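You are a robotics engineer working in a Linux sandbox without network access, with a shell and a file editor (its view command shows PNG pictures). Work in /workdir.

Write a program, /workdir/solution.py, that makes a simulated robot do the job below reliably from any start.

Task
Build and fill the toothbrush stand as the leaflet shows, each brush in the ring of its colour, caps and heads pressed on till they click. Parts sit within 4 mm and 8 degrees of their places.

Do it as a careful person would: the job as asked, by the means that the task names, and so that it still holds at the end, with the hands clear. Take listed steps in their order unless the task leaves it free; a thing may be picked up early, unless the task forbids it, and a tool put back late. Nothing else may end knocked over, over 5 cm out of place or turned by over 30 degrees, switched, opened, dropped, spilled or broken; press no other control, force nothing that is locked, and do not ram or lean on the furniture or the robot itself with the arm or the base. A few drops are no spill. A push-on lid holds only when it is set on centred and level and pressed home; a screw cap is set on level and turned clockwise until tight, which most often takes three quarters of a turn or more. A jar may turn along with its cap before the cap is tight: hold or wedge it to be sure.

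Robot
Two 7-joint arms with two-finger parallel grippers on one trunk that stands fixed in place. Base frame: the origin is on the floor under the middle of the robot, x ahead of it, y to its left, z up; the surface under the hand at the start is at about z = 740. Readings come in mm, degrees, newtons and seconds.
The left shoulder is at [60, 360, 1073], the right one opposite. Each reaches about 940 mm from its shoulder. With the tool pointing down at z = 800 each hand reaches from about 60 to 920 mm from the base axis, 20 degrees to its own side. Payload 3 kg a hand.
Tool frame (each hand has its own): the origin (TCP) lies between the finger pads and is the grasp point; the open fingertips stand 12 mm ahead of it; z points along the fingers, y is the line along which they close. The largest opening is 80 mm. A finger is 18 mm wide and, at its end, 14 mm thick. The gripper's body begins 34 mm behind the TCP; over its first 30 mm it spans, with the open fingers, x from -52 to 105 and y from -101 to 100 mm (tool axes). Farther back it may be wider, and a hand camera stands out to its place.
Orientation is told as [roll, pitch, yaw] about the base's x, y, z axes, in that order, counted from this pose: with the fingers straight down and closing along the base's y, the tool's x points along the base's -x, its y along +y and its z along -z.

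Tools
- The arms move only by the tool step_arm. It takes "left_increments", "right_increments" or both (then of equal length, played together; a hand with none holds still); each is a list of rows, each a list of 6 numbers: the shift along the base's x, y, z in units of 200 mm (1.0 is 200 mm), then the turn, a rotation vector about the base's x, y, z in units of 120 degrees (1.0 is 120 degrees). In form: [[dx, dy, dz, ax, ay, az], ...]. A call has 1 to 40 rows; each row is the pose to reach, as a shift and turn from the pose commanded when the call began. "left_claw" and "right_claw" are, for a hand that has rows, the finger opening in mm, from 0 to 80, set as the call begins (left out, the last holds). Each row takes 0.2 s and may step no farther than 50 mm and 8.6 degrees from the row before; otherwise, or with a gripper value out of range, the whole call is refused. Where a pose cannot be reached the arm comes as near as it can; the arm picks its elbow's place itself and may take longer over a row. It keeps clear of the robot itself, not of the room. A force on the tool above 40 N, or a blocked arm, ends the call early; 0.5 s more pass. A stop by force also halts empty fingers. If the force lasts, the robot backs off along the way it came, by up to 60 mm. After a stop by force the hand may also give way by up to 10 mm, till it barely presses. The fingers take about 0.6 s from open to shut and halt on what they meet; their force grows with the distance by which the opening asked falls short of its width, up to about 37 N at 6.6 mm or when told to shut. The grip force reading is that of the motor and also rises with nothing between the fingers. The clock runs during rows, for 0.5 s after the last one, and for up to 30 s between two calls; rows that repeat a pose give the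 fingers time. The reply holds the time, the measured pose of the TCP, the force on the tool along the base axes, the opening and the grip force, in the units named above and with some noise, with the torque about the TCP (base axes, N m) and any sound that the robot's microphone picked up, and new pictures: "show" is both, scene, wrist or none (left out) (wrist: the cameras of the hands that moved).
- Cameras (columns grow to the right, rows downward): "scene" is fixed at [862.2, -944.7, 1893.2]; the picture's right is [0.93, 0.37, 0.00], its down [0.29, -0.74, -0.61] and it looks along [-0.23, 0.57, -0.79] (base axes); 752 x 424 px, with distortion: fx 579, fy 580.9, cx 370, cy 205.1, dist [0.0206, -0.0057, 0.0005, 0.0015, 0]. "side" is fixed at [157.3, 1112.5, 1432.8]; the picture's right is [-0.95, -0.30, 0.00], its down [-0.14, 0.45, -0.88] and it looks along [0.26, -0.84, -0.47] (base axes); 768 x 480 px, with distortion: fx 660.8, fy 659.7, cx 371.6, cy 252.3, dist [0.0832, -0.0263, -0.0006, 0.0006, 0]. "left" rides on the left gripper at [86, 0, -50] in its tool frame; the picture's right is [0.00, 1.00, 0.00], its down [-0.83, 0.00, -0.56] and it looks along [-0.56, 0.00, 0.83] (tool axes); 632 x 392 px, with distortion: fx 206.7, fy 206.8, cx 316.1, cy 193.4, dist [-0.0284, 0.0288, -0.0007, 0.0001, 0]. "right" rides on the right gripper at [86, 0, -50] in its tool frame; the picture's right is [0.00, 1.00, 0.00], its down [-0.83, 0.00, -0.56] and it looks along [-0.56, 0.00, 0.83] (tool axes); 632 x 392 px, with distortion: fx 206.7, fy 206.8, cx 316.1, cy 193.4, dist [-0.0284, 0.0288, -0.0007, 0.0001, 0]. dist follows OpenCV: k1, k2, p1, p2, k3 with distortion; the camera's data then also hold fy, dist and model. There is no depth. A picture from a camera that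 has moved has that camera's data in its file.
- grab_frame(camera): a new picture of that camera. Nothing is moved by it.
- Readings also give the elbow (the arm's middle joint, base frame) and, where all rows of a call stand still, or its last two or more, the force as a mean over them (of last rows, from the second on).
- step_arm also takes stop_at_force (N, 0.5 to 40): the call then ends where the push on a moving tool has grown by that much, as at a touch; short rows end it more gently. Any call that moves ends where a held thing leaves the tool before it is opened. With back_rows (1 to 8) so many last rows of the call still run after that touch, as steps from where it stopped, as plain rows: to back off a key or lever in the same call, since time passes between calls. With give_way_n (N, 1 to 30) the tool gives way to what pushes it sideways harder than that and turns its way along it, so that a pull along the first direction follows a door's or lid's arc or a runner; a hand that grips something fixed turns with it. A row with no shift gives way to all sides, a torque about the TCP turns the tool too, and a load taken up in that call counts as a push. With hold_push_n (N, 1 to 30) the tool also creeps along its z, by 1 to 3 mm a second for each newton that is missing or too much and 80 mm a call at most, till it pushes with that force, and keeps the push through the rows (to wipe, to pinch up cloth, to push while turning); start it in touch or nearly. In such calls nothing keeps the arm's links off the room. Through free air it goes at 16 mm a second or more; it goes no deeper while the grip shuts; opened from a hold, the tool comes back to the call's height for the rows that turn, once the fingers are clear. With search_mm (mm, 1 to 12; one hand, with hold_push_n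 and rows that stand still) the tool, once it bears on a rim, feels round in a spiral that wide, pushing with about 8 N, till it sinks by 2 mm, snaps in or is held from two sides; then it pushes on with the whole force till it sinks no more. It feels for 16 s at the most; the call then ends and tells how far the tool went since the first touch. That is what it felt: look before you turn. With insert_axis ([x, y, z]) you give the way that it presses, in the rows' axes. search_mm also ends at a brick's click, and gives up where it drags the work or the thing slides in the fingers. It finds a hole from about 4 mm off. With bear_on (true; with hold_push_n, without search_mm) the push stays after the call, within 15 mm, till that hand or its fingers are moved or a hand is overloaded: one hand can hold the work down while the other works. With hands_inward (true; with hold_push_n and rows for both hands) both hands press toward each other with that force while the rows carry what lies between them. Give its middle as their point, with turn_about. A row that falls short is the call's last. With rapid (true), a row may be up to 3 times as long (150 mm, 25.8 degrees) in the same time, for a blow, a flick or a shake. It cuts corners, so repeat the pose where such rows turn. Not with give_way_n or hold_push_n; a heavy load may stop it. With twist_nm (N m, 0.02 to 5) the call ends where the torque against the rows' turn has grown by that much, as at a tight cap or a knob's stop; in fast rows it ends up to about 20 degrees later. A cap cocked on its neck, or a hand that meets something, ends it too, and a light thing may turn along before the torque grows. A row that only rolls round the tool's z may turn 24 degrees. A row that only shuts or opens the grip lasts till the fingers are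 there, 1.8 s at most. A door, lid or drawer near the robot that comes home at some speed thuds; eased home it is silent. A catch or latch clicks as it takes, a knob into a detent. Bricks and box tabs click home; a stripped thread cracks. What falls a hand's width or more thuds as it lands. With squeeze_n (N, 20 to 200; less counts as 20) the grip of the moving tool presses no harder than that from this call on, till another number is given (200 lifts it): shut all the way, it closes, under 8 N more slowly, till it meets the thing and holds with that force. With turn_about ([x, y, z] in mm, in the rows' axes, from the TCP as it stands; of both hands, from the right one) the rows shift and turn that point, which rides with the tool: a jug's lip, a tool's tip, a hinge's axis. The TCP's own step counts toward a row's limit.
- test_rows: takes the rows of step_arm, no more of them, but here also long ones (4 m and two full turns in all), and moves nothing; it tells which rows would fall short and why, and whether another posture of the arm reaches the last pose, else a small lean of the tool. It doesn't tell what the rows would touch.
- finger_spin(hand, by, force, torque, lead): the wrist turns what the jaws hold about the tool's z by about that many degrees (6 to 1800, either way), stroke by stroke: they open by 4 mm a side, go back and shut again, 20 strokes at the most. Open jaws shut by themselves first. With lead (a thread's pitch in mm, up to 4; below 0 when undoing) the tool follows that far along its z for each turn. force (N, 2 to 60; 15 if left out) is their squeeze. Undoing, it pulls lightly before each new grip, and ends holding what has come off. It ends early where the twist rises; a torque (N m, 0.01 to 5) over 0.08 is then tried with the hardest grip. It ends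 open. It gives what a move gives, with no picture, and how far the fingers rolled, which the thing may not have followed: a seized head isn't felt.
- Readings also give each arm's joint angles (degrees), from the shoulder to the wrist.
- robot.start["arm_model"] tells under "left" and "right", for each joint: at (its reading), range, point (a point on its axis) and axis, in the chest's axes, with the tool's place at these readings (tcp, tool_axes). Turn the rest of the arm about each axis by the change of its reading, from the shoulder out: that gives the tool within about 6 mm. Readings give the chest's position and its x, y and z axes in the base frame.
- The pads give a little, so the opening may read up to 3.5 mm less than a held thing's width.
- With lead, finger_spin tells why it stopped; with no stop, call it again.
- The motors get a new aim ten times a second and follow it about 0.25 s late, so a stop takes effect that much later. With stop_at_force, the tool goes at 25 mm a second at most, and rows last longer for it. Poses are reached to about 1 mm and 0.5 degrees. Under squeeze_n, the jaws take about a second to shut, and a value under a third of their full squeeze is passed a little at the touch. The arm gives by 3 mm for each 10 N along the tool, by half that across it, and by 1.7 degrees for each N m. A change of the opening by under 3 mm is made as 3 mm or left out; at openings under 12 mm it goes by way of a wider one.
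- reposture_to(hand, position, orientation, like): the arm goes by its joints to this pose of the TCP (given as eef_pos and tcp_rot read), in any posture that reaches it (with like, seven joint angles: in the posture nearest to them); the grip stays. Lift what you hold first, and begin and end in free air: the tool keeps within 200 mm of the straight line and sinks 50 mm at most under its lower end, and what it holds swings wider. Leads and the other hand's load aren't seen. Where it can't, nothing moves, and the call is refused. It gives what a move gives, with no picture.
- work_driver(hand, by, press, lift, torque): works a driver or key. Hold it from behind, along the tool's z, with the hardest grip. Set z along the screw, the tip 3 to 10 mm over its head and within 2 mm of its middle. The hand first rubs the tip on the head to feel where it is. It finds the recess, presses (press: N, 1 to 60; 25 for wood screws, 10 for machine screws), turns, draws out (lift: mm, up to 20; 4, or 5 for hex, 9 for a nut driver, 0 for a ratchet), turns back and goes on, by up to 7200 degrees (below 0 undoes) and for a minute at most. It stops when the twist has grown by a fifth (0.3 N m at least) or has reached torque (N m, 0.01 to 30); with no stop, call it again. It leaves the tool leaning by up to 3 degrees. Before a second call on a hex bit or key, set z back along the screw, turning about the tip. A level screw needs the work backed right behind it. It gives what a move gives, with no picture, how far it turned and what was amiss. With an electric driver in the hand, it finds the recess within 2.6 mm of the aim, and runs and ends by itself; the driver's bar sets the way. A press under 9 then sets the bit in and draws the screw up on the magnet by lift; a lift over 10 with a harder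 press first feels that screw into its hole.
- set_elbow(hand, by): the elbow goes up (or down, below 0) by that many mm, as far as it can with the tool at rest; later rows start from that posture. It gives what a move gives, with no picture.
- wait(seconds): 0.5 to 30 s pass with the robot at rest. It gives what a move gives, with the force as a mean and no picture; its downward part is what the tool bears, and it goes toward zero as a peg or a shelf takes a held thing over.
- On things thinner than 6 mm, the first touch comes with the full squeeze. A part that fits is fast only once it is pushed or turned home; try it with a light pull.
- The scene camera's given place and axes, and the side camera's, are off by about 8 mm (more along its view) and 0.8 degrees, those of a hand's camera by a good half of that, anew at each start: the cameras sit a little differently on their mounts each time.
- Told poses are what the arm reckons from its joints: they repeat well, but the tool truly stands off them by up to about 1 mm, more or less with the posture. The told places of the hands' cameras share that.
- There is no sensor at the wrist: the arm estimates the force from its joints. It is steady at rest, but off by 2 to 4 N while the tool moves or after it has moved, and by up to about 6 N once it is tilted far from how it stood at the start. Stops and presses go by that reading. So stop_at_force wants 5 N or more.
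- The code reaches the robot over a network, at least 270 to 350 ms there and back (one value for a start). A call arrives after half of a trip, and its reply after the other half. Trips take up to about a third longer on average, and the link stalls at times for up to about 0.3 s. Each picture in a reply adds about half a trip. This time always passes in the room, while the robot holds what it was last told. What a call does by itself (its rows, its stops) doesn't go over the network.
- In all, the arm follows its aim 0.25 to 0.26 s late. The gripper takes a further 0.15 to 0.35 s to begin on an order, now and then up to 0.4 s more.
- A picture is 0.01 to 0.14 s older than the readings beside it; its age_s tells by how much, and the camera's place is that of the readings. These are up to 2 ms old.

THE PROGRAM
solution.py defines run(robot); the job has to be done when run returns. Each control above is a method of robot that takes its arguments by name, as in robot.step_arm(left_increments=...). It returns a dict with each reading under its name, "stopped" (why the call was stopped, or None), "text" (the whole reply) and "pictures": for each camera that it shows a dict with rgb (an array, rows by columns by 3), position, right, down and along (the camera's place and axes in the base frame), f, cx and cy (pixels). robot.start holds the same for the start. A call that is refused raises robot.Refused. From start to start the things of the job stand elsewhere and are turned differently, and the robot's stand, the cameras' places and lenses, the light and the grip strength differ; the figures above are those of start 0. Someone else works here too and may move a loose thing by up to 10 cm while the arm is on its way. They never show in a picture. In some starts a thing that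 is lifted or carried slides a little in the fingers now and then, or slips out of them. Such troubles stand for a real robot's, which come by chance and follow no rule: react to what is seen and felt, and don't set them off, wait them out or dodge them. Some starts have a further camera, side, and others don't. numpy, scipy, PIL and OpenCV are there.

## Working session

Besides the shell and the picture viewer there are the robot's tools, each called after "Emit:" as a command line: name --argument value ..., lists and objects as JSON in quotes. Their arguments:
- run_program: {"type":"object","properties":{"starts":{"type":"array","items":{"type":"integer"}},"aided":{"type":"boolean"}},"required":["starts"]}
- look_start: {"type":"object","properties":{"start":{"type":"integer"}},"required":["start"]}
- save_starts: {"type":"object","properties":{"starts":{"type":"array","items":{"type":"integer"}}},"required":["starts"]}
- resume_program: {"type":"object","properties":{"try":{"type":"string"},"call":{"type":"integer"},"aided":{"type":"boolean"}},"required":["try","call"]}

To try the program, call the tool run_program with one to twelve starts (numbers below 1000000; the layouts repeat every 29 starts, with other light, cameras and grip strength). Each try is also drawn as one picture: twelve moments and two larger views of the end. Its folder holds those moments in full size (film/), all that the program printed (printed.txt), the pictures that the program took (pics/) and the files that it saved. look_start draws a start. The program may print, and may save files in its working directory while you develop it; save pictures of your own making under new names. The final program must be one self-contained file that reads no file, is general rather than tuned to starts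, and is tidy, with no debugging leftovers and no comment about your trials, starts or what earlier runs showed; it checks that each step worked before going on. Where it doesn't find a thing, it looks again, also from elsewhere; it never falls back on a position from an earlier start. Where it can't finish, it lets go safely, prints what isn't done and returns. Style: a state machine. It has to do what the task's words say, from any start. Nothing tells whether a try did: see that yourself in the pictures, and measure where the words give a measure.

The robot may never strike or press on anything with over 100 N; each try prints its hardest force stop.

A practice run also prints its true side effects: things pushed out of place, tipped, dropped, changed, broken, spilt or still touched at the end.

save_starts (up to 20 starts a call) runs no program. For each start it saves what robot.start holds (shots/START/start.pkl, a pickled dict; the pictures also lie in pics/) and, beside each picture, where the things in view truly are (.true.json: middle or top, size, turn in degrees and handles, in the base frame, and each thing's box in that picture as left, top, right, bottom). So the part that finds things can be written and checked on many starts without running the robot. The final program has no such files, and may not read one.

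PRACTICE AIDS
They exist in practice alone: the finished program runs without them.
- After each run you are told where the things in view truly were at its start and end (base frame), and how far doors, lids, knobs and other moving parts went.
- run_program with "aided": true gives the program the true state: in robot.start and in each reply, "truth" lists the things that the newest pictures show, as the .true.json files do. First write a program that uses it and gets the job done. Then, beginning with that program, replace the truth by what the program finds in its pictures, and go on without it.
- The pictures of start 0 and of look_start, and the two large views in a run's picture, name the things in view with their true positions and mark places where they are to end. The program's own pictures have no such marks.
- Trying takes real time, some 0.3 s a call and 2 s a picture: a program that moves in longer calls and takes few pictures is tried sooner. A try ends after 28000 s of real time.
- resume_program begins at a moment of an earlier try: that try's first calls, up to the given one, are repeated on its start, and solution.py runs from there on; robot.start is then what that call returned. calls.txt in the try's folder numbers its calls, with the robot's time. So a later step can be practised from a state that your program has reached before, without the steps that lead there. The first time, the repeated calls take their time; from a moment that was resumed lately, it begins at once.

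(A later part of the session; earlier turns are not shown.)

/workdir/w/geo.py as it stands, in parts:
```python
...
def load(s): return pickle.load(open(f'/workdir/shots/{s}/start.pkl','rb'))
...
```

View /workdir/start0/pics/000_scene.png

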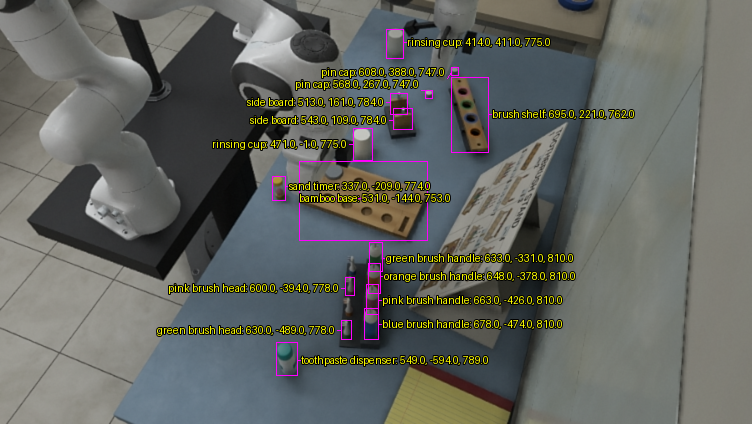

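```bash
cd /workdir/runs; ls; ls 014_start102; sed -n 1,140p 014_start102/log.txt | cut -c1-210
```

```text
003_start0
005_start8
006_start8
007_start8
008_start100
008_start101
008_start102
008_start103
008_start104
008_start105
008_start106
008_start107
008_start108
008_start109
008_start110
008_start111
009_start100
010_start100
011_start101
011_start102
011_start103
012_start101
012_start103
013_start101
013_start103
014_start101
014_start102
014_start104
014_start105
014_start106
014_start107
calls.txt
film
film.png
log.txt
pics
printed.txt
solution.py
states
views.pkl
== survey #0 None 
   #1 t1 l n2 [ 541.7  140.2 1090.3] h0/0 e[-0.2  0.   0.3] 0.0 F[-1.1, 0.7, -1.1] w80.0 q3:5    
   #2 t2 r n2 [ 509.4 -404.6 1089.9] h-0/0 e[ 0.  -0.1 -0.1] 0.0 F[0.8, 0.3, -0.9] w80.0 q3:1    
   #3 t5 r n7 [ 361.2 -678.8 1090.3] h-20/0 e[1.2 1.2 0.3] 0.1 F[0.6, 0.3, 0.1] w80.0 q3:-20    
   #4 t8 l n9 [ 469.8  480.2 1090. ] h-0/20 e[-0.2  0.2  0. ] 0.2 F[0.2, -1.2, 0.4] w80.0 q3:-15    LOOK
   #5 t11 l n9 [ 560.2  339.4 1090.3] h60/15 e[ 0.2 -0.6  0.3] 0.1 F[0.7, -0.2, 0.3] w80.0 q3:-7    LOOK
   #6 t14 l n9 [ 620.3  329.8 1089.5] h-0/5 e[ 0.3 -0.2 -0.5] 0.2 F[-2.3, 0.0, -0.3] w80.0 q3:-4    LOOK
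   #7 t17 l n11 [ 560.   220.  1090.1] h-70/15 e[0.  0.  0.1] 0.3 F[-1.0, 1.5, 0.8] w80.0 q3:5    LOOK
   #8 t20 l n10 [ 400.2  130.5 1089.5] h0/20 e[ 0.2  0.5 -0.5] 0.3 F[-1.4, -0.1, -0.9] w80.0 q3:11    LOOK
   #9 t24 l n12 [ 359.   679.9 1090.4] h20/0 e[-1.  -0.1  0.4] 0.2 F[-2.4, -0.4, 0.4] w80.0 q3:-35    
   #10 t26 r n6 [ 467.6 -482.1 1090.1] h-0/20 e[-2.4 -2.1  0.1] 0.1 F[0.2, 0.9, -0.1] w80.0 q3:-4    LOOK
   #11 t30 r n9 [ 561.3 -339.  1089.2] h-60/15 e[ 1.3  1.  -0.8] 0.3 F[0.1, 0.9, -0.3] w80.0 q3:4    LOOK
   #12 t33 r n9 [ 619.6 -329.9 1090.6] h-0/5 e[-0.4  0.1  0.6] 0.4 F[-0.2, 0.5, 0.9] w80.0 q3:7    LOOK
   #13 t36 r n11 [ 560.1 -220.4 1089.5] h70/15 e[ 0.1 -0.4 -0.5] 0.4 F[0.0, 1.5, 1.7] w80.0 q3:15    LOOK
   #14 t39 r n11 [ 400.4 -129.9 1090.4] h0/20 e[0.4 0.1 0.4] 0.4 F[-0.1, 1.4, 0.0] w80.0 q3:20    LOOK
   #15 t43 r n12 [ 360.5 -679.4 1089.9] h-20/0 e[ 0.5  0.6 -0.1] 0.2 F[0.4, -0.2, -0.8] w80.0 q3:-23    
== identify #15 None 
  search base 0.44 [ 703.7 -124.7  740. ] y-85.4 l0.0 1.1s
  search rest 0.46 [743.6 275.8 740. ] y-88.2 l0.0 0.9s
  search holder 0.28 [653.6 159.7 740. ] y85.7 l0.0 0.7s
  calib [('left', [1.18, -4.23, -7.7, 0.4, -0.12, 0.92]), ('right', [2.79, -2.27, 9.14, 0.12, 0.03, 0.44])]
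  search base 1.00 [ 698.2 -125.2  740. ] y-85.1 l0.0 1.2s
  search rest 0.85 [739.3 265.6 740. ] y-88.5 l0.0 1.4s
  search holder 0.92 [649.9 154.6 740. ] y-89.8 l0.0 0.9s
  search leaflet 0.99 [886.7  -1.  740. ] y-98.7 l0.0 0.5s
  search rack 0.86 [ 783.7 -430.3  740. ] y-97.2 l0.0 2.7s
  search cup 0.86 [486.1  38.3 740. ] y3.3 l0.0 0.5s
  search cup 0.85 [448.7 129.3 740. ] y7.5 l0.0 0.4s
  search dispenser 0.72 [ 490.6 -130.4  740. ] y10.4 l0.0 0.5s
  search timer 0.65 [ 618.2 -391.3  740. ] y-0.4 l0.0 0.6s
  search cap 0.98 [522.3 252.4 740. ] y-1.0 l0.0 0.4s
  search cap 0.98 [567.5 205.4 740. ] y-0.1 l0.0 0.3s
== refine #15 None 
   #16 t58 l n3 [ 360.5  680.1 1090.3] h20/0 e[0.5 0.1 0.3] 0.2 F[-1.0, 1.1, 1.1] w80.0 q3:-35    
   #18 t64 r n18 [ 704.8 -128.4  887.5] h-20/20 e[-0.8 -0.5  0.5] 0.2 F[0.9, 1.0, 1.3] w80.0 q3:8    LOOK
   #20 t68 r n11 [ 699.5 -132.6  886.6] h-80/20 e[-0.   0.4 -0.4] 0.5 F[0.8, -0.7, -1.4] w80.0 q3:3    LOOK
   #22 t74 r n24 [ 699.9 -117.2  887.5] h80/20 e[0.4 0.1 0.5] 0.2 F[0.1, 0.8, 1.1] w80.0 q3:15    LOOK
   #24 t78 r n11 [ 691.6 -120.2  887.1] h140/20 e[-0.4 -0.2  0.1] 0.1 F[0.6, 0.8, -0.2] w80.0 q3:22    LOOK
   #25 t83 r n23 [ 360.  -680.3 1089.6] h-20/0 e[ 0.  -0.3 -0.4] 0.5 F[1.1, 0.0, 1.0] w80.0 q3:-6    
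   cannot follow left [ 690.2 -125.2  887. ] -180 left hand would fall short: row 4, 5 (row 4: joint 7 at its end (1 is at the shoulder); short by 44.0 mm and 61.0 degrees; another posture of the arm reaches th
   cannot follow left [ 690.7 -122.4  887. ] 160 left hand would fall short: row 4, 5 (row 4: joint 7 at its end (1 is at the shoulder); short by 31.0 mm and 42.0 degrees; another posture of the arm reaches the
   cannot follow left [ 692. -120.  887.] 140 left hand would fall short: row 4, 5, 6 (row 4: joint 7 at its end (1 is at the shoulder); short by 30.0 mm and 52.0 degrees; another posture of the arm reaches the
   #30 t90 l n23 [ 631.2 -150.   868.5] h20/12 e[-0.1 -0.5 -0.4] 0.4 F[-1.0, 1.0, 2.2] w80.0 q3:9    LOOK
   cannot follow left [ 690.2 -125.2  887. ] -180 left hand would fall short: row 4, 5 (row 4: joint 7 at its end (1 is at the shoulder); short by 4.0 mm and 71.0 degrees; another posture of the arm reaches the
   cannot follow left [ 690.7 -122.4  887. ] 160 left hand would fall short: row 4, 5 (row 4: joint 7 at its end (1 is at the shoulder); short by 3.0 mm and 49.0 degrees; another posture of the arm reaches the 
   cannot follow left [ 692. -120.  887.] 140 left hand would fall short: row 4, 5, 6 (row 4: joint 7 at its end (1 is at the shoulder); short by 4.0 mm and 82.0 degrees; another posture of the arm reaches the 
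   #35 t95 l n11 [643.7 -78.8 869.2] h-40/12 e[0.1 0.6 0.3] 0.2 F[-1.1, 0.4, 0.1] w80.0 q3:26    LOOK
   #37 t101 l n22 [ 690.4 -125.7  886.5] h180/20 e[ 0.2 -0.5 -0.5] 0.3 F[-1.1, 0.3, 1.1] w80.0 q3:37    LOOK
   #39 t105 l n15 [710.9 -54.9 869.3] h-100/12 e[0.4 0.2 0.4] 0.1 F[0.8, -1.0, 0.7] w80.0 q3:40    LOOK
  calib [('left', [0.73, -4.86, -7.79, 0.36, -0.09, 0.85]), ('right', [2.36, -2.67, 9.05, 0.1, 0.05, 0.4])]
== next_step #39 None 
== plan #39 ('board', 'white', -122) 
== approach #40 ('board', 'white', -122) board left cost 1.9 spin 0 spot None
   #41 t111 l n16 [649.3 125.2 897.5] h-0/0 e[-0.5  0.5  0.1] 0.5 F[-0.5, -1.4, -0.4] w29.9 q3:19    LOOK
  fit board v1 d(tool)[0.08, 0.17, -0.09] r[-0. -0.  0.] -> [649.8 124.9 745.1] y-89.8 l0.0 q0.74/77 c1.00
   #42 t113 l n3 [649.4 124.3 847.1] h0/0 e[-0.4 -0.6 -0.4] 0.2 F[0.4, 0.0, 2.0] w29.9 q3:19    LOOK
  fit board v1 d(tool)[-0.52, 0.06, -0.32] r[ 0. -0.  0.] -> [650.3 124.9 745.4] y-89.8 l0.0 q0.84/75 c0.94
  fit board v2 d(tool)[0.83, -0.01, -0.53] r[0.  0.  0.1] -> [649.5 124.9 745.9] y-89.9 l0.0 q0.79/152 c0.99
== grasp #42 ('board', 'white', -122) 
   #43 t114 l n1 [649.6 125.5 841.2] h0/0 e[0.1 0.6 0.1] 0.3 F[-0.1, -1.6, 2.1] w29.9 q3:18    
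   #44 t118 l n13 [650.  124.6 798.1] h-0/0 e[ 0.5 -0.3 -0.2] 0.3 F[0.5, -0.7, 1.8] w29.9 q3:17 {'stop_at_force': 10}   
   #45 t119 l n1 [650.1 124.7 798.5] h-0/0 e[0.1 0.1 0.4] 0.1 F[0.5, -0.7, 1.8] w29.9 q3:17    LOOK
  fit board v1 d(tool)[1.34, 0.28, -0.48] r[ 0.  -0.  -0.1] -> [648.1 125.2 746.4] y-89.9 l0.0 q0.76/70 c0.88
  fit board v3 d(tool)[-0.84, -0.07, -0.03] r[ 0.   0.  -0.1] -> [649.  125.1 746.5] y-89.8 l0.0 q0.78/219 c0.95
   #46 t121 l n2 [650.1 124.7 798.4] h-0/0 e[ 0.   0.  -0.1] 0.0 F[0.6, -0.8, 1.8] w9.3 q3:17 {'squeeze_n': 200}   LOOK
  fit board v1 d(tool)[-0.0, -0.11, -0.0] r[-0.1  0.   0.5] -> [649.  125.  746.5] y-90.3 l0.1 q0.71/44 c0.89
== carry #46 ('board', 'white', -122) 
   #47 t124 l n11 [728.4  -0.2 850.2] h5/0 e[-0.3  0.   0.3] 0.2 F[-1.7, -1.7, -0.6] w9.3 q3:16    LOOK
== align #47 ('board', 'white', -122) 
  fit board v1 d(tool)[-0.74, 0.03, -0.14] r[-0.  -0.8  0. ] -> [728.1  -0.1 798.4] y-85.1 l0.9 q0.75/49 c0.92
  fit base v1 d(tool)[-0.37, 0.25, -0.13] r[-0. -0. -0.] -> [ 698.6 -124.8  740.1] y-85.1 l0.0 q0.95/465 c1.00
   #48 t126 l n3 [728.5  -0.1 816.7] h5/0 e[-0.6 -0.1 -0.4] 0.1 F[-0.5, 0.2, 0.3] w9.3 q3:15    LOOK
  fit board v1 d(tool)[-1.34, -0.01, -0.45] r[-0.  -1.5 -0. ] -> [728.6   0.  765.2] y-85.0 l1.4 q0.57/49 c0.96
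  fit base v2 d(tool)[-0.05, -0.02, -0.03] r[-0. -0. -0.] -> [ 698.7 -124.9  740.2] y-85.0 l0.0 q0.94/834 c1.00
== insert #48 ('board', 'white', -122) target [727.9   0.1 748.2] y-85.0 l0.0
   #49 t128 l n6 [729.5  -0.1 812.4] h5/0 e[ 0.4 -0.1  0.2] 0.1 F[-1.1, 0.0, 0.7] w9.3 q3:15    
   #50 t130 l n6 [729.5   0.2 812.5] h5/0 e[0.2 0.3 0.3] 0.4 F[-1.0, -0.4, 2.0] w9.3 q3:15    
   #51 t132 l n6 [729.5  -0.1 811.7] h5/0 e[ 0.2 -0.4 -0.5] 0.2 F[0.0, -0.9, 1.0] w9.3 q3:15    
== lower #51 ('board', 'white', -122) height 11.5 err(tool) [ -0.3  -0.2 -11.5] heard 
   #52 t134 l n16 [729.9  -0.5 811.2] h5/0 e[ 0.4 -0.4 18. ] 0.4 F[0.7, -1.1, 1.4] w9.3 q3:15 {'stop_at_force': 8}  7 (left hand): the force on the tool changed by as much as w 
== missed #52 ('board', 'white', -122) height 11.0 err(tool) [ -1.   -0.7 -11. ] heard 
   #53 t139 l n3 [726.6  -0.2 801.4] h5/1 e[-3.3  0.3 -9.8] 0.6 F[-0.4, -0.3, 0.9] w9.3 q3:15 {'hold_push_n': 10, 'search_mm': 3, 'insert_axis': [0, 0, -1]}  3 (left hand): it sank and bears again, or is held f
== lower #53 ('board', 'white', -122) height 1.2 err(tool) [ 2.8  0.1 -1.2] heard 
   #54 t141 l n7 [727.3  -0.5 801.4] h5/1 e[ 0.7 -0.3  8.2] 0.0 F[-0.3, 0.1, 0.8] w9.3 q3:14 {'stop_at_force': 8}  6 (left hand): the force on the tool changed by as much as w 
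== release #54 ('board', 'white', -122) height 1.2 err(tool) [ 2.1 -0.3 -1.2] heard 
   #55 t143 l n2 [727.3  -0.5 801.4] h5/1 e[0. 0. 0.] 0.0 F[-0.5, 0.1, 0.6] w30.2 q3:14 {'squeeze_n': 200}   
== verify #55 ('board', 'white', -122) 
   #56 t144 l n5 [726.9  -0.2 848.9] h5/1 e[-0.4  0.3  0.3] 0.0 F[-1.2, -0.5, -0.4] w30.2 q3:15    LOOK
   #57 t146 l n4 [727.2  -0.6 889.9] h5/1 e[-0.1 -0.1 -0.7] 0.0 F[-0.7, -0.3, 0.0] w30.2 q3:15    LOOK
  fit board v2 d(tool)[0.46, 0.38, -0.41] r[-0.3 -0.3  2. ] -> [727.5   0.5 748.6] y-87.0 l0.4 q0.74/141 c0.98
== next_step #57 ('board', 'white', -122) 
== plan #57 ('board', 'white', 122) 
   #58 t152 l n20 [ 359.7  679.9 1090.4] h20/0 e[-0.3 -0.1  0.4] 0.3 F[-1.1, -1.9, 0.8] w30.2 q3:-16    
   cannot follow right [ 749.1 -242.9  802.2] -175 right hand would fall short: row 4, 5, 6, 7, 8, 9, 10 (row 4: joint 7 at its end (1 is at the shoulder); short by 53.0 mm and 70.0 degrees; another posture of 
   cannot follow right [ 749.1 -242.9  802.8] -175 right hand would fall short: row 4, 5, 6, 7, 8, 9, 10 (row 4: joint 7 at its end (1 is at the shoulder); short by 50.0 mm and 67.0 degrees; another posture of 
   cannot follow right [ 749.1 -242.9  801.4] -175 right hand would fall short: row 4, 5, 6, 7, 8, 9, 10 (row 4: joint 7 at its end (1 is at the shoulder); short by 55.0 mm and 73.0 degrees; another posture of 
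== approach #62 ('board', 'white', 122) board right cost 4.2 spin 0 spot None
   #63 t159 r n24 [649.6 184.7 896.7] h0/7 e[-0.  -0.  -0.7] 0.2 F[-0.8, -0.2, -0.2] w30.1 q3:29    LOOK
  fit board v1 d(tool)[-0.4, 0.42, -0.24] r[-0.  0. -0.] -> [650.  185.1 745.3] y-89.7 l0.0 q0.67/77 c0.96
   #64 t160 r n3 [650.4 185.4 848.3] h0/7 e[0.4 0.3 0.6] 0.3 F[-0.7, -0.3, -0.2] w30.1 q3:27    LOOK
  fit board v1 d(tool)[0.41, 0.27, -0.49] r[0.  0.  0.1] -> [649.5 185.4 745.7] y-89.8 l0.0 q0.88/74 c0.94
  fit board v2 d(tool)[-0.04, -0.06, -0.03] r[ 0. -0. -0.] -> [649.5 185.3 745.8] y-89.8 l0.0 q0.79/151 c0.95
== grasp #64 ('board', 'white', 122) 
   #65 t162 r n1 [649.6 185.7 843. ] h0/7 e[0.1 0.4 0.7] 0.6 F[-0.6, -0.5, -0.1] w30.1 q3:28    
   #66 t165 r n13 [649.1 185.6 798.7] h-0/7 e[-0.4  0.3 -0.5] 0.4 F[0.3, 0.5, 0.6] w30.1 q3:26 {'stop_at_force': 10}   
   #67 t166 r n1 [649.3 185.5 798.9] h-0/7 e[ 0.2 -0.1  0.2] 0.0 F[0.4, 0.6, 0.6] w30.1 q3:26    LOOK
  fit board v1 d(tool)[1.76, -0.22, -0.14] r[0. 0. 0.] -> [647.8 185.1 745.7] y-89.8 l0.0 q0.84/45 c0.86
  fit board v3 d(tool)[-1.85, 0.11, 0.26] r[ 0.  0. -0.] -> [649.7 185.2 745.6] y-89.8 l0.0 q0.79/198 c0.92
   #68 t168 r n2 [649.3 185.5 798.8] h-0/7 e[ 0.   0.  -0.1] 0.1 F[0.2, 0.4, 0.7] w9.3 q3:26 {'squeeze_n': 200}   LOOK
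  fit board v1 d(tool)[0.01, 0.72, 0.0] r[ 0.  -0.  -0.3] -> [649.7 186.  745.6] y-89.6 l0.1 q0.67/23 c0.83
== carry #68 ('board', 'white', 122) 
   #69 t174 r n23 [ 748.7 -244.7  850.8] h4/7 e[-0.1 -1.2 -0.4] 0.3 F[0.4, -0.1, -0.3] w9.3 q3:30    LOOK
== align #69 ('board', 'white', 122) 
  fit board v1 d(tool)[-0.96, 0.02, 0.38] r[-0. -1.  0.] -> [ 750.2 -244.   797.4] y-84.9 l1.2 q0.56/30 c0.93
  fit base v1 d(tool)[0.55, 0.32, -0.6] r[-0.  0. -0.] -> [ 698.  -124.6  740.5] y-85.0 l0.0 q0.91/335 c1.00
   #70 t176 r n3 [ 747.9 -242.2  818.8] h4/7 e[-0.3  1.   0.1] 0.1 F[-0.4, 1.0, -0.8] w9.3 q3:28    LOOK
  fit board v1 d(tool)[-0.91, 0.01, 0.21] r[-0. -1.  0.] -> [ 749.  -241.6  765.5] y-84.9 l0.9 q0.39/29 c0.93
  fit base v2 d(tool)[0.05, -0.02, -0.06] r[-0. -0.  0.] -> [ 698.  -124.6  740.6] y-85.0 l0.0 q0.92/601 c0.98
== insert #70 ('board', 'white', 122) target [ 748.4 -242.7  748.6] y-85.0 l0.0
   #71 t178 r n6 [ 749.  -244.   813.8] h4/7 e[ 0.9 -0.8  0.1] 0.2 F[0.5, 0.8, -0.2] w9.3 q3:28    
   #72 t180 r n6 [ 748.  -243.1  813.6] h4/7 e[-0.5  0.5 -0.1] 0.2 F[0.5, -0.1, -0.2] w9.3 q3:28    
== lower #72 ('board', 'white', 122) height 11.9 err(tool) [  0.2   0.2 -11.9] heard 
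   #73 t184 r n16 [ 747.9 -242.7  801.7] h4/7 e[-0.1  0.4  7. ] 0.0 F[0.4, 0.3, 1.0] w9.3 q3:27 {'stop_at_force': 8}  14 (right hand): the force on the tool changed by as much as 
== release #73 ('board', 'white', 122) height -0.0 err(tool) [0.3 0.6 0. ] heard 
   #74 t186 r n2 [ 747.9 -242.7  801.7] h4/7 e[0. 0. 0.] 0.5 F[0.7, 0.4, 0.9] w30.2 q3:27 {'squeeze_n': 200}   
== verify #74 ('board', 'white', 122) 
   #75 t187 r n5 [ 747.7 -243.1  849.1] h4/7 e[-0.2 -0.4  0.1] 0.0 F[-0.6, 0.0, 0.2] w30.2 q3:29    LOOK
   #76 t189 r n4 [ 748.2 -242.4  890.8] h4/7 e[ 0.3  0.3 -0.2] 0.0 F[-1.2, 0.4, -1.2] w30.2 q3:31    LOOK
  fit board v2 d(tool)[0.51, -1.29, -0.88] r[ 1.2 -0.3  0.6] -> [ 747.9 -244.   749.4] y-85.7 l1.1 q0.74/141 c0.94
== next_step #76 ('board', 'white', 122) 
== plan #76 ('shelf', 'white', 0) 
   #77 t194 r n16 [ 359.6 -680.5 1090.1] h-20/0 e[-0.4 -0.5  0.1] 0.4 F[0.5, 0.2, 0.1] w30.2 q3:13    
== approach #78 ('shelf', 'white', 0) shelf left cost 8.4 spin 0 spot None
   #79 t198 l n18 [739.2 266.  841.3] h-88/21 e[ 0.3  0.2 -0.1] 0.1 F[0.3, -1.6, 1.0] w56.3 q3:8    LOOK
  fit shelf v1 d(tool)[-0.18, 0.88, -0.03] r[0.  0.  0.1] -> [739.8 265.7 757.1] y-88.5 l0.0 q0.92/423 c0.98
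   #80 t200 l n3 [739.6 265.6 791.2] h-88/21 e[-0.2 -0.1 -0.4] 0.1 F[0.0, -0.7, 0.8] w56.3 q3:8    LOOK
  fit shelf v1 d(tool)[-0.16, -0.16, -0.26] r[ 0.  0. -0.] -> [739.6 265.6 757.4] y-88.5 l0.1 q0.91/439 c0.94
  fit shelf v2 d(tool)[0.31, 0.05, -0.17] r[-0.  0. -0.] -> [739.7 266.  757.4] y-88.5 l0.1 q0.93/862 c0.93
== grasp #80 ('shelf', 'white', 0) 
   #81 t202 l n1 [740.1 265.6 785.9] h-88/21 e[ 0.4 -0.3  0.7] 0.1 F[0.8, -0.3, 0.0] w56.3 q3:8    
```

```bash
cd /workdir/runs; grep -l -i -E "SLIPPED|left the tool" */log.txt */printed.txt */calls.txt 2>/dev/null; for f in $(grep -l -i -E "SLIPPED|left the tool" */log.txt */printed.txt 2>/dev/null); do echo "--- $f"; grep -i -E -B4 -A3 "SLIPPED|left the tool" $f | cut -c1-220 | head -30; done; cd ../w; python3 - <<'E'
import pickle,glob
s=pickle.load(open(glob.glob('/workdir/shots/*/start.pkl')[0],'rb'))
for h in ('left','right'): print(h,{k:v for k,v in s['arm_model'][h].items()})
E
```

```text
013_start101/log.txt
013_start103/log.txt
008_start103/printed.txt
013_start101/printed.txt
013_start103/printed.txt
--- 013_start101/log.txt
  fit blue head v3 d(tool)[0.57, -0.24, -0.26] r[-0. -0.  0.] -> [ 599.8 -252.   745.7] y-91.9 l0.0 q0.84/394 c0.49
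   #197 t415 r n2 [ 599.5 -251.5  783.8] h-47/14 e[0. 0. 0.] 0.0 F[-0.9, 0.2, -0.2] w8.9 q3:-50 {'squeeze_n': 200}   LOOK
  fit blue head v1 d(tool)[-0.05, 0.32, -0.01] r[-0.2 -0.   0.3] -> [ 600.1 -251.8  745.7] y-92.1 l0.2 q0.64/102 c0.11
== carry #197 ('head', 'pink', -78.0) 
   SLIPPED [ 719.1 -544.7  817.6] 0.0 stopped in row 22 (right hand): the held thing left the tool; the commanded pose is now the measured one
== slipped #198 ('head', 'pink', -78.0) 
   #199 t423 r n1 [ 719.3 -545.1  858. ] h-47/15 e[ 0.2 -0.4  0.4] 0.2 F[-3.2, -1.6, -1.6] w79.5 q3:-51    
== find #199 ('head', 'pink', -78.0) 
   #201 t426 r n10 [ 718.3 -536.4  955.1] h-80/20 e[0.2 0.1 0.1] 0.2 F[0.0, 1.0, -1.7] w79.5 q3:-50    LOOK
--- 013_start103/log.txt
  fit cup v3 d(tool)[0.34, -0.02, -0.25] r[-0.  0.  0.] -> [439.1 277.4 740.1] y-14.0 l0.0 q0.52/372 c0.90
   #115 t249 l n2 [439.8 277.6 801.3] h1/0 e[ 0.   0.1 -0.1] 0.0 F[0.7, 0.6, 1.5] w46.2 q3:13 {'squeeze_n': 25}   LOOK
  fit cup v1 d(tool)[-0.01, 0.81, -0.0] r[-0.  0. -0.] -> [439.1 278.2 740.1] y-14.0 l0.0 q0.22/82 c0.79
== carry #115 ('cup', 'white', -96) 
   SLIPPED [530.7 414.5 842.1] 31.2 stopped in row 10 (left hand): the held thing left the tool; the commanded pose is now the measured one
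== slipped #116 ('cup', 'white', -96) 
   #117 t254 l n1 [530.7 414.8 882.4] h1/0 e[0.  0.3 0.3] 0.2 F[2.4, 0.9, -1.7] w80.0 q3:15    
== find #117 ('cup', 'white', -96) 
   #119 t256 l n6 [520.9 414.4 955.1] h-0/20 e[ 0.2 -0.6  0.1] 0.3 F[-0.8, 0.1, 0.3] w80.0 q3:15    LOOK
--- 008_start103/printed.txt
go l [680. 361. 818.] err [-0.2 -0.5  0.3] [-0.02 -0.1   0.1 ] F [0.3, 0.5, 0.8] w 70.0 0.0 t 23.2 
at l [680. 361. 768.] err [-0.2 -0.3 -0.2] [-0.02 -0.1   0.1 ] F [0.2, -0.3, -0.1] w 70.0 0.0 t 26.0 {'stop_at_force': 10}
go l [680. 361. 768.] err [-0.3 -0.1 -0.1] [-0.02 -0.1   0.1 ] F [-0.6, -0.1, 0.8] w 43.4 28.8 t 28.4 
go l [ 680.  361. 1000.] err [   0.    -0.4 -103.2] [-0.18  0.13  0.1 ] F [0.1, -1.2, 0.3] w 0.0 20.7 t 29.9 
     {'stopped': 'stopped in row 4 (left hand): the held thing left the tool; the commanded pose is now the measured one'}
EVENT lost brush shelf t: 29.9
left_eef_pos: [680.0, 360.6, 896.8]
left_tcp_rot: [-0.1, -0.2, -98.9]
--
right_elbow: [-32.1, -364.9, 1386.0]
left joints allow a turn about the tool's z of: [140.0, -250.0]
chest position: [-0.2, -0.0, 1073.0]
chest axes: [[1.0, 0.0001, 0.0], [-0.0001, 1.0, 0.0], [0.0, 0.0, 1.0]]
stopped in row 4 (left hand): the held thing left the tool; the commanded pose is now the measured one
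Traceback (most recent call last):
--- 013_start101/printed.txt
slipped #198 head ; find #199 head ; skip #205 head ; Not done: the white board at x = -122 on the base.
Not done: the white board at x = 122 on the base.
Not done: the white shelf at x = 0 on the base.
Not done: the white cap at x = -122 on the base.
--- 013_start103/printed.txt
slipped #116 cup ; find #117 cup ; Not done: the white board at x = -122 on the base.
Not done: the white board at x = 122 on the base.
Not done: the white shelf at x = 0 on the base.
Not done: the white cap at x = -122 on the base.
left {'at': [9.05, 1.58, 5.11, 126.97, -0.19, 51.46, 14.25], 'range': [[-164.0, 164.0], [-99.0, 99.0], [-164.0, 164.0], [6.0, 174.0], [-164.0, 164.0], [-33.0, 179.0], [-209.0, 119.0]], 'point': [[60.0, 360.0, 0.0], [60.0, 360.0, 0.0], [68.6, 358.6, 315.9], [148.6, 338.5, 313.6], [489.5, 252.0, 138.8], [489.5, 252.0, 138.8], [574.8, 230.4, 31.8]], 'axis': [[0.0, 0.0, -1.0], [0.1573, 0.9876, 0.0], [-0.0273, 0.0043, -0.9996], [0.2445, 0.9696, -0.0025], [-0.758, 0.1927, 0.6232], [0.2465, 0.9691, 0.0001], [0.0002, -0.0002, 1.0]], 'slides': [False, False, False, False, False, False, False], 'tcp': [574.8, 230.4, -68.2], 'tool_axes': [[-1.0, 0.0003, 0.0002], [0.0003, 1.0, 0.0002], [-0.0002, 0.0002, -1.0]]}
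right {'at': [16.2, 9.42, 5.01, 115.79, -1.0, 54.88, 21.72], 'range': [[-164.0, 164.0], [-99.0, 99.0], [-164.0, 164.0], [6.0, 174.0], [-164.0, 164.0], [-33.0, 179.0], [-209.0, 119.0]], 'point': [[60.0, -360.0, 0.0], [60.0, -360.0, 0.0], [109.6, -345.6, 311.7], [185.5, -316.0, 298.3], [521.8, -183.6, 144.5], [521.8, -183.6, 144.5], [603.4, -151.1, 37.5]], 'axis': [[0.0, 0.0, 1.0], [-0.279, 0.9603, 0.0], [0.1571, 0.0456, 0.9865], [-0.3606, 0.9326, 0.0143], [0.7594, 0.3025, -0.576], [-0.37, 0.929, 0.0], [-0.0008, -0.0003, -1.0]], 'slides': [False, False, False, False, False, False, False], 'tcp': [603.4, -151.1, -62.5], 'tool_axes': [[-1.0, 0.0001, 0.0008], [0.0001, 1.0, -0.0003], [-0.0008, -0.0003, -1.0]]}
```

```bash
cd /workdir/w; cat t10.py; cat x_shape.py; sed -n 1,12p ../runs/014_start102/calls.txt | cut -c1-200; ls ../shots | tr '\n' ' '
```

```text
from dev import *
import geo
class R: pass
SE=[('board',None,-122,40,8),('board',None,122,40,8),('shelf',None,0,40,66),('cap',None,-122,40,76),('cap',None,122,40,76)]+[('handle',c,x,40,8) for c,x in RINGS.items()]+[('head',c,x,40,120) for c,x in RINGS.items()]+[('timer',None,28,-36,8),('dispenser',None,-28,-36,8),('cup',None,-96,-36,18),('cup',None,96,-36,18)]
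LF={(s%29):[d for d in pickle.load(open(f'det{s}.pkl','rb')) if d[0]=='leaflet'][0] for s in range(100,112)}
for s in map(int,sys.argv[1:]):
    r=R(); r.start=geo.load(s); arms=[Arm(r,'left'),Arm(r,'right')]; S=from_truth(geo.truth(s)); t0=time.time()
    if s in LF: S.append(Thing('leaflet',Pose(LF[s][2],LF[s][3])))
    base=[t for t in S if t.kind=='base'][0]; done=[]; line=''
    xs=min(t.pose.p[0] for t in S); table=(np.array([xs-50,-700]),np.array([xs+670,700]))
    for k,c,x,y,z in SE:
        seat=base.pose*Pose((x,y,z)); P=[t for t in S if t.kind==k and t not in done and c in(None,t.colour)]
        if not P: line+=' ?'; continue
        W=[w for w in (next(transfers(arms,p,seat,HANDLING[k].symmetry,S,30),None) for p in P) if w]
        w=min(W,key=lambda w:w.cost) if W else None; p=w.part if w else P[0]; tag=''
        if not w or w.cost>10:
            o=stopovers(arms,p,seat,S,table)
            if o and (not w or o[0].cost<w.cost): w=o[0]; tag='*'
        line+=f' {k[:3]}'+(f'{tag}{w.arm.name[0].upper()}{w.cost:.0f}'+(f'/{180-w.grasp.lean:.0f}' if w.grasp.lean<179 else '') if w else '!!!')
        p.pose=seat; done.append(p)
    print(s,line,round(time.time()-t0),flush=True)

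def _next(self):
    j = self
    if getattr(j, 'cur', None):
        part = j.cur; arm = j.arm; top = part.points[:, 2].max(); _G['state'] = 'orbit ' + part.kind
        tip = HANDLING[part.kind].tip; n = 0
        for yaw in range(-150, 211, 60):
            hi = Pose((*part.pose.p[:2], top + 60), stance(arm.side * yaw, 0)); lo = Pose((*part.pose.p[:2], 740 + tip + 14), hi.R)
            if arm.strain(lo) > 6 or min(hand_gaps(lo, 80, [t for t in j.obstacles if t is not part])) < (2 if part.kind == 'cap' else 8): continue
            if not arm.can_follow(arm.route(hi, j.obstacles, 80) + [lo]): continue
            j.go(hi, True, 80); arm.move(lo, look=True); arm.move(hi)
    if not j.kinds: return j.finish
    kind = j.kinds.pop(0); part = [t for t in j.scene if t.kind == kind][0]; j.step = [s for s in STEPS if s.kind == kind][0]; j.tries = 0
    arm = j.arms[int(part.pose.p[1] < 0)]; j.use(arm); arm.raise_elbow()
    for place in free_spots(part, [arm], j.obstacles, j.table, np.array([520, arm.side * 330, 740])):
        spot = upright(*place, part.pose.yaw)
        way = next(transfers([arm], part, spot, (0,), j.obstacles, 20), None)
        if way: way.spot = spot; j.way, j.part, j.cur = way, part, part; return j.approach
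    j.cur = None; return j.next_step
Job.next_step = Job.plan = _next
Job.kinds = ['timer', 'dispenser', 'cup', 'cap', 'head', 'handle', 'board']
_track = Job.track
Job.track = lambda s, *a: _track(s, *a) or True
1 1.1 s step_arm
2 2.4 s step_arm
3 5.4 s step_arm
4 8.2 s step_arm
5 11.0 s step_arm
6 13.8 s step_arm
7 17.1 s step_arm
8 20.1 s step_arm
9 23.5 s step_arm
10 26.3 s step_arm
11 29.9 s step_arm
12 32.7 s step_arm
0 1 10 11 12 123 13 14 15 16 17 18 19 2 20 21 22 23 24 25 26 27 28 29 3 36 4 44 5 53 58 6 65 7 73 8 82 9 94 
```

```bash
cd /workdir/runs; grep -h -i "EVENT" 008_start*/printed.txt | cut -c1-200 | head -40; for s in 008_start*; do grep -l -i "EVENT moved" $s/printed.txt; done; sed -n 1,75p 008_start100/solution.py | grep -n -i -B6 -A6 "moved" | head -70
```

```text
EVENT at rinsing cup [634. 508. 775.] {'name': 'rinsing cup', 'centre': [677.0, 587.0, 775.0], 'size': [54.0, 54.0, 70.0], 'yaw': 4.0, 'tilt': 0, 'foot_top_z': [740.0, 810.0]} None
EVENT at pin cap [606. 135. 747.] {'name': 'pin cap', 'centre': [606.0, 135.0, 747.0], 'size': [20.0, 20.0, 14.0], 'yaw': -11.0, 'tilt': 0, 'foot_top_z': [740.0, 754.0]} stopped in row 2 (left hand): 
EVENT at rinsing cup [ 353. -109.  775.] {'name': 'rinsing cup', 'centre': [318.0, -161.0, 775.0], 'size': [54.0, 54.0, 70.0], 'yaw': -111.0, 'tilt': 0, 'foot_top_z': [740.0, 810.0]} None
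EVENT lost brush shelf t: 29.9
    print('EVENT lost',t['name'],r['text']); robot.wait(seconds=2); r=x.snap('scene','lost'); x.snap(h,'lost'); print('   ->',[q for q in r['truth'] if q['name']==t['name']])
EVENT at pin cap [455. 285. 747.] {'name': 'pin cap', 'centre': [442.0, 220.0, 747.0], 'size': [20.0, 20.0, 14.0], 'yaw': 22.0, 'tilt': 0, 'foot_top_z': [740.0, 754.0]} None
EVENT at pin cap [608. 352. 747.] {'name': 'pin cap', 'centre': [608.0, 352.0, 747.0], 'size': [20.0, 20.0, 14.0], 'yaw': 18.0, 'tilt': 0, 'foot_top_z': [740.0, 754.0]} stopped in row 2 (left hand): t
EVENT at pin cap [508. 205. 747.] {'name': 'pin cap', 'centre': [508.0, 205.0, 747.0], 'size': [20.0, 20.0, 14.0], 'yaw': -49.0, 'tilt': 0, 'foot_top_z': [740.0, 754.0]} stopped in row 2 (left hand): 
EVENT at pin cap [496. 144. 747.] {'name': 'pin cap', 'centre': [496.0, 144.0, 747.0], 'size': [20.0, 20.0, 14.0], 'yaw': 74.0, 'tilt': 0, 'foot_top_z': [740.0, 754.0]} stopped in row 2 (left hand): t
EVENT moved before rinsing cup [512.  84. 775.] {'name': 'rinsing cup', 'centre': [513.0, 77.0, 775.0], 'size': [54.0, 54.0, 70.0], 'yaw': 177.0, 'tilt': 0, 'foot_top_z': [740.0, 810.0]}
EVENT lost pin cap t: 81.3
    print('EVENT lost',t['name'],r['text']); robot.wait(seconds=2); r=x.snap('scene','lost'); x.snap(h,'lost'); print('   ->',[q for q in r['truth'] if q['name']==t['name']])
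008_start107/printed.txt
63-        yaw=t['yaw']+90 if k in('side board','handle') else (t['yaw'] if k=='brush shelf' else 0)
64-        if abs(yaw)>150: continue
65-        R=rpy(0,0,yaw)
66-        r=x.go(h,[c[0],c[1],980],R,claw=w,tag='pre'); q=now(t,r)
67-        if q is None: continue
68-        if np.linalg.norm(np.array(q['centre'])-c)>3:
69:            print('EVENT moved before',t['name'],c,q); c=np.array(q['centre']); t=q
70-            if k in('side board','handle','brush shelf'): continue
71-            x.go(h,[c[0],c[1],980])
72-        x.go(h,[c[0],c[1],z+50]); r=x.go(h,[c[0],c[1],z],stop_at_force=10,tag='at'); q=now(t,r)
73-        if r['stopped'] or q is None or np.linalg.norm(np.array(q['centre'])-c)>3:
74-            print('EVENT at',t['name'],c,q,r['stopped']); x.go(h,[c[0],c[1],980]); continue
75-        x.go(h,claw=0,hold=4)
```

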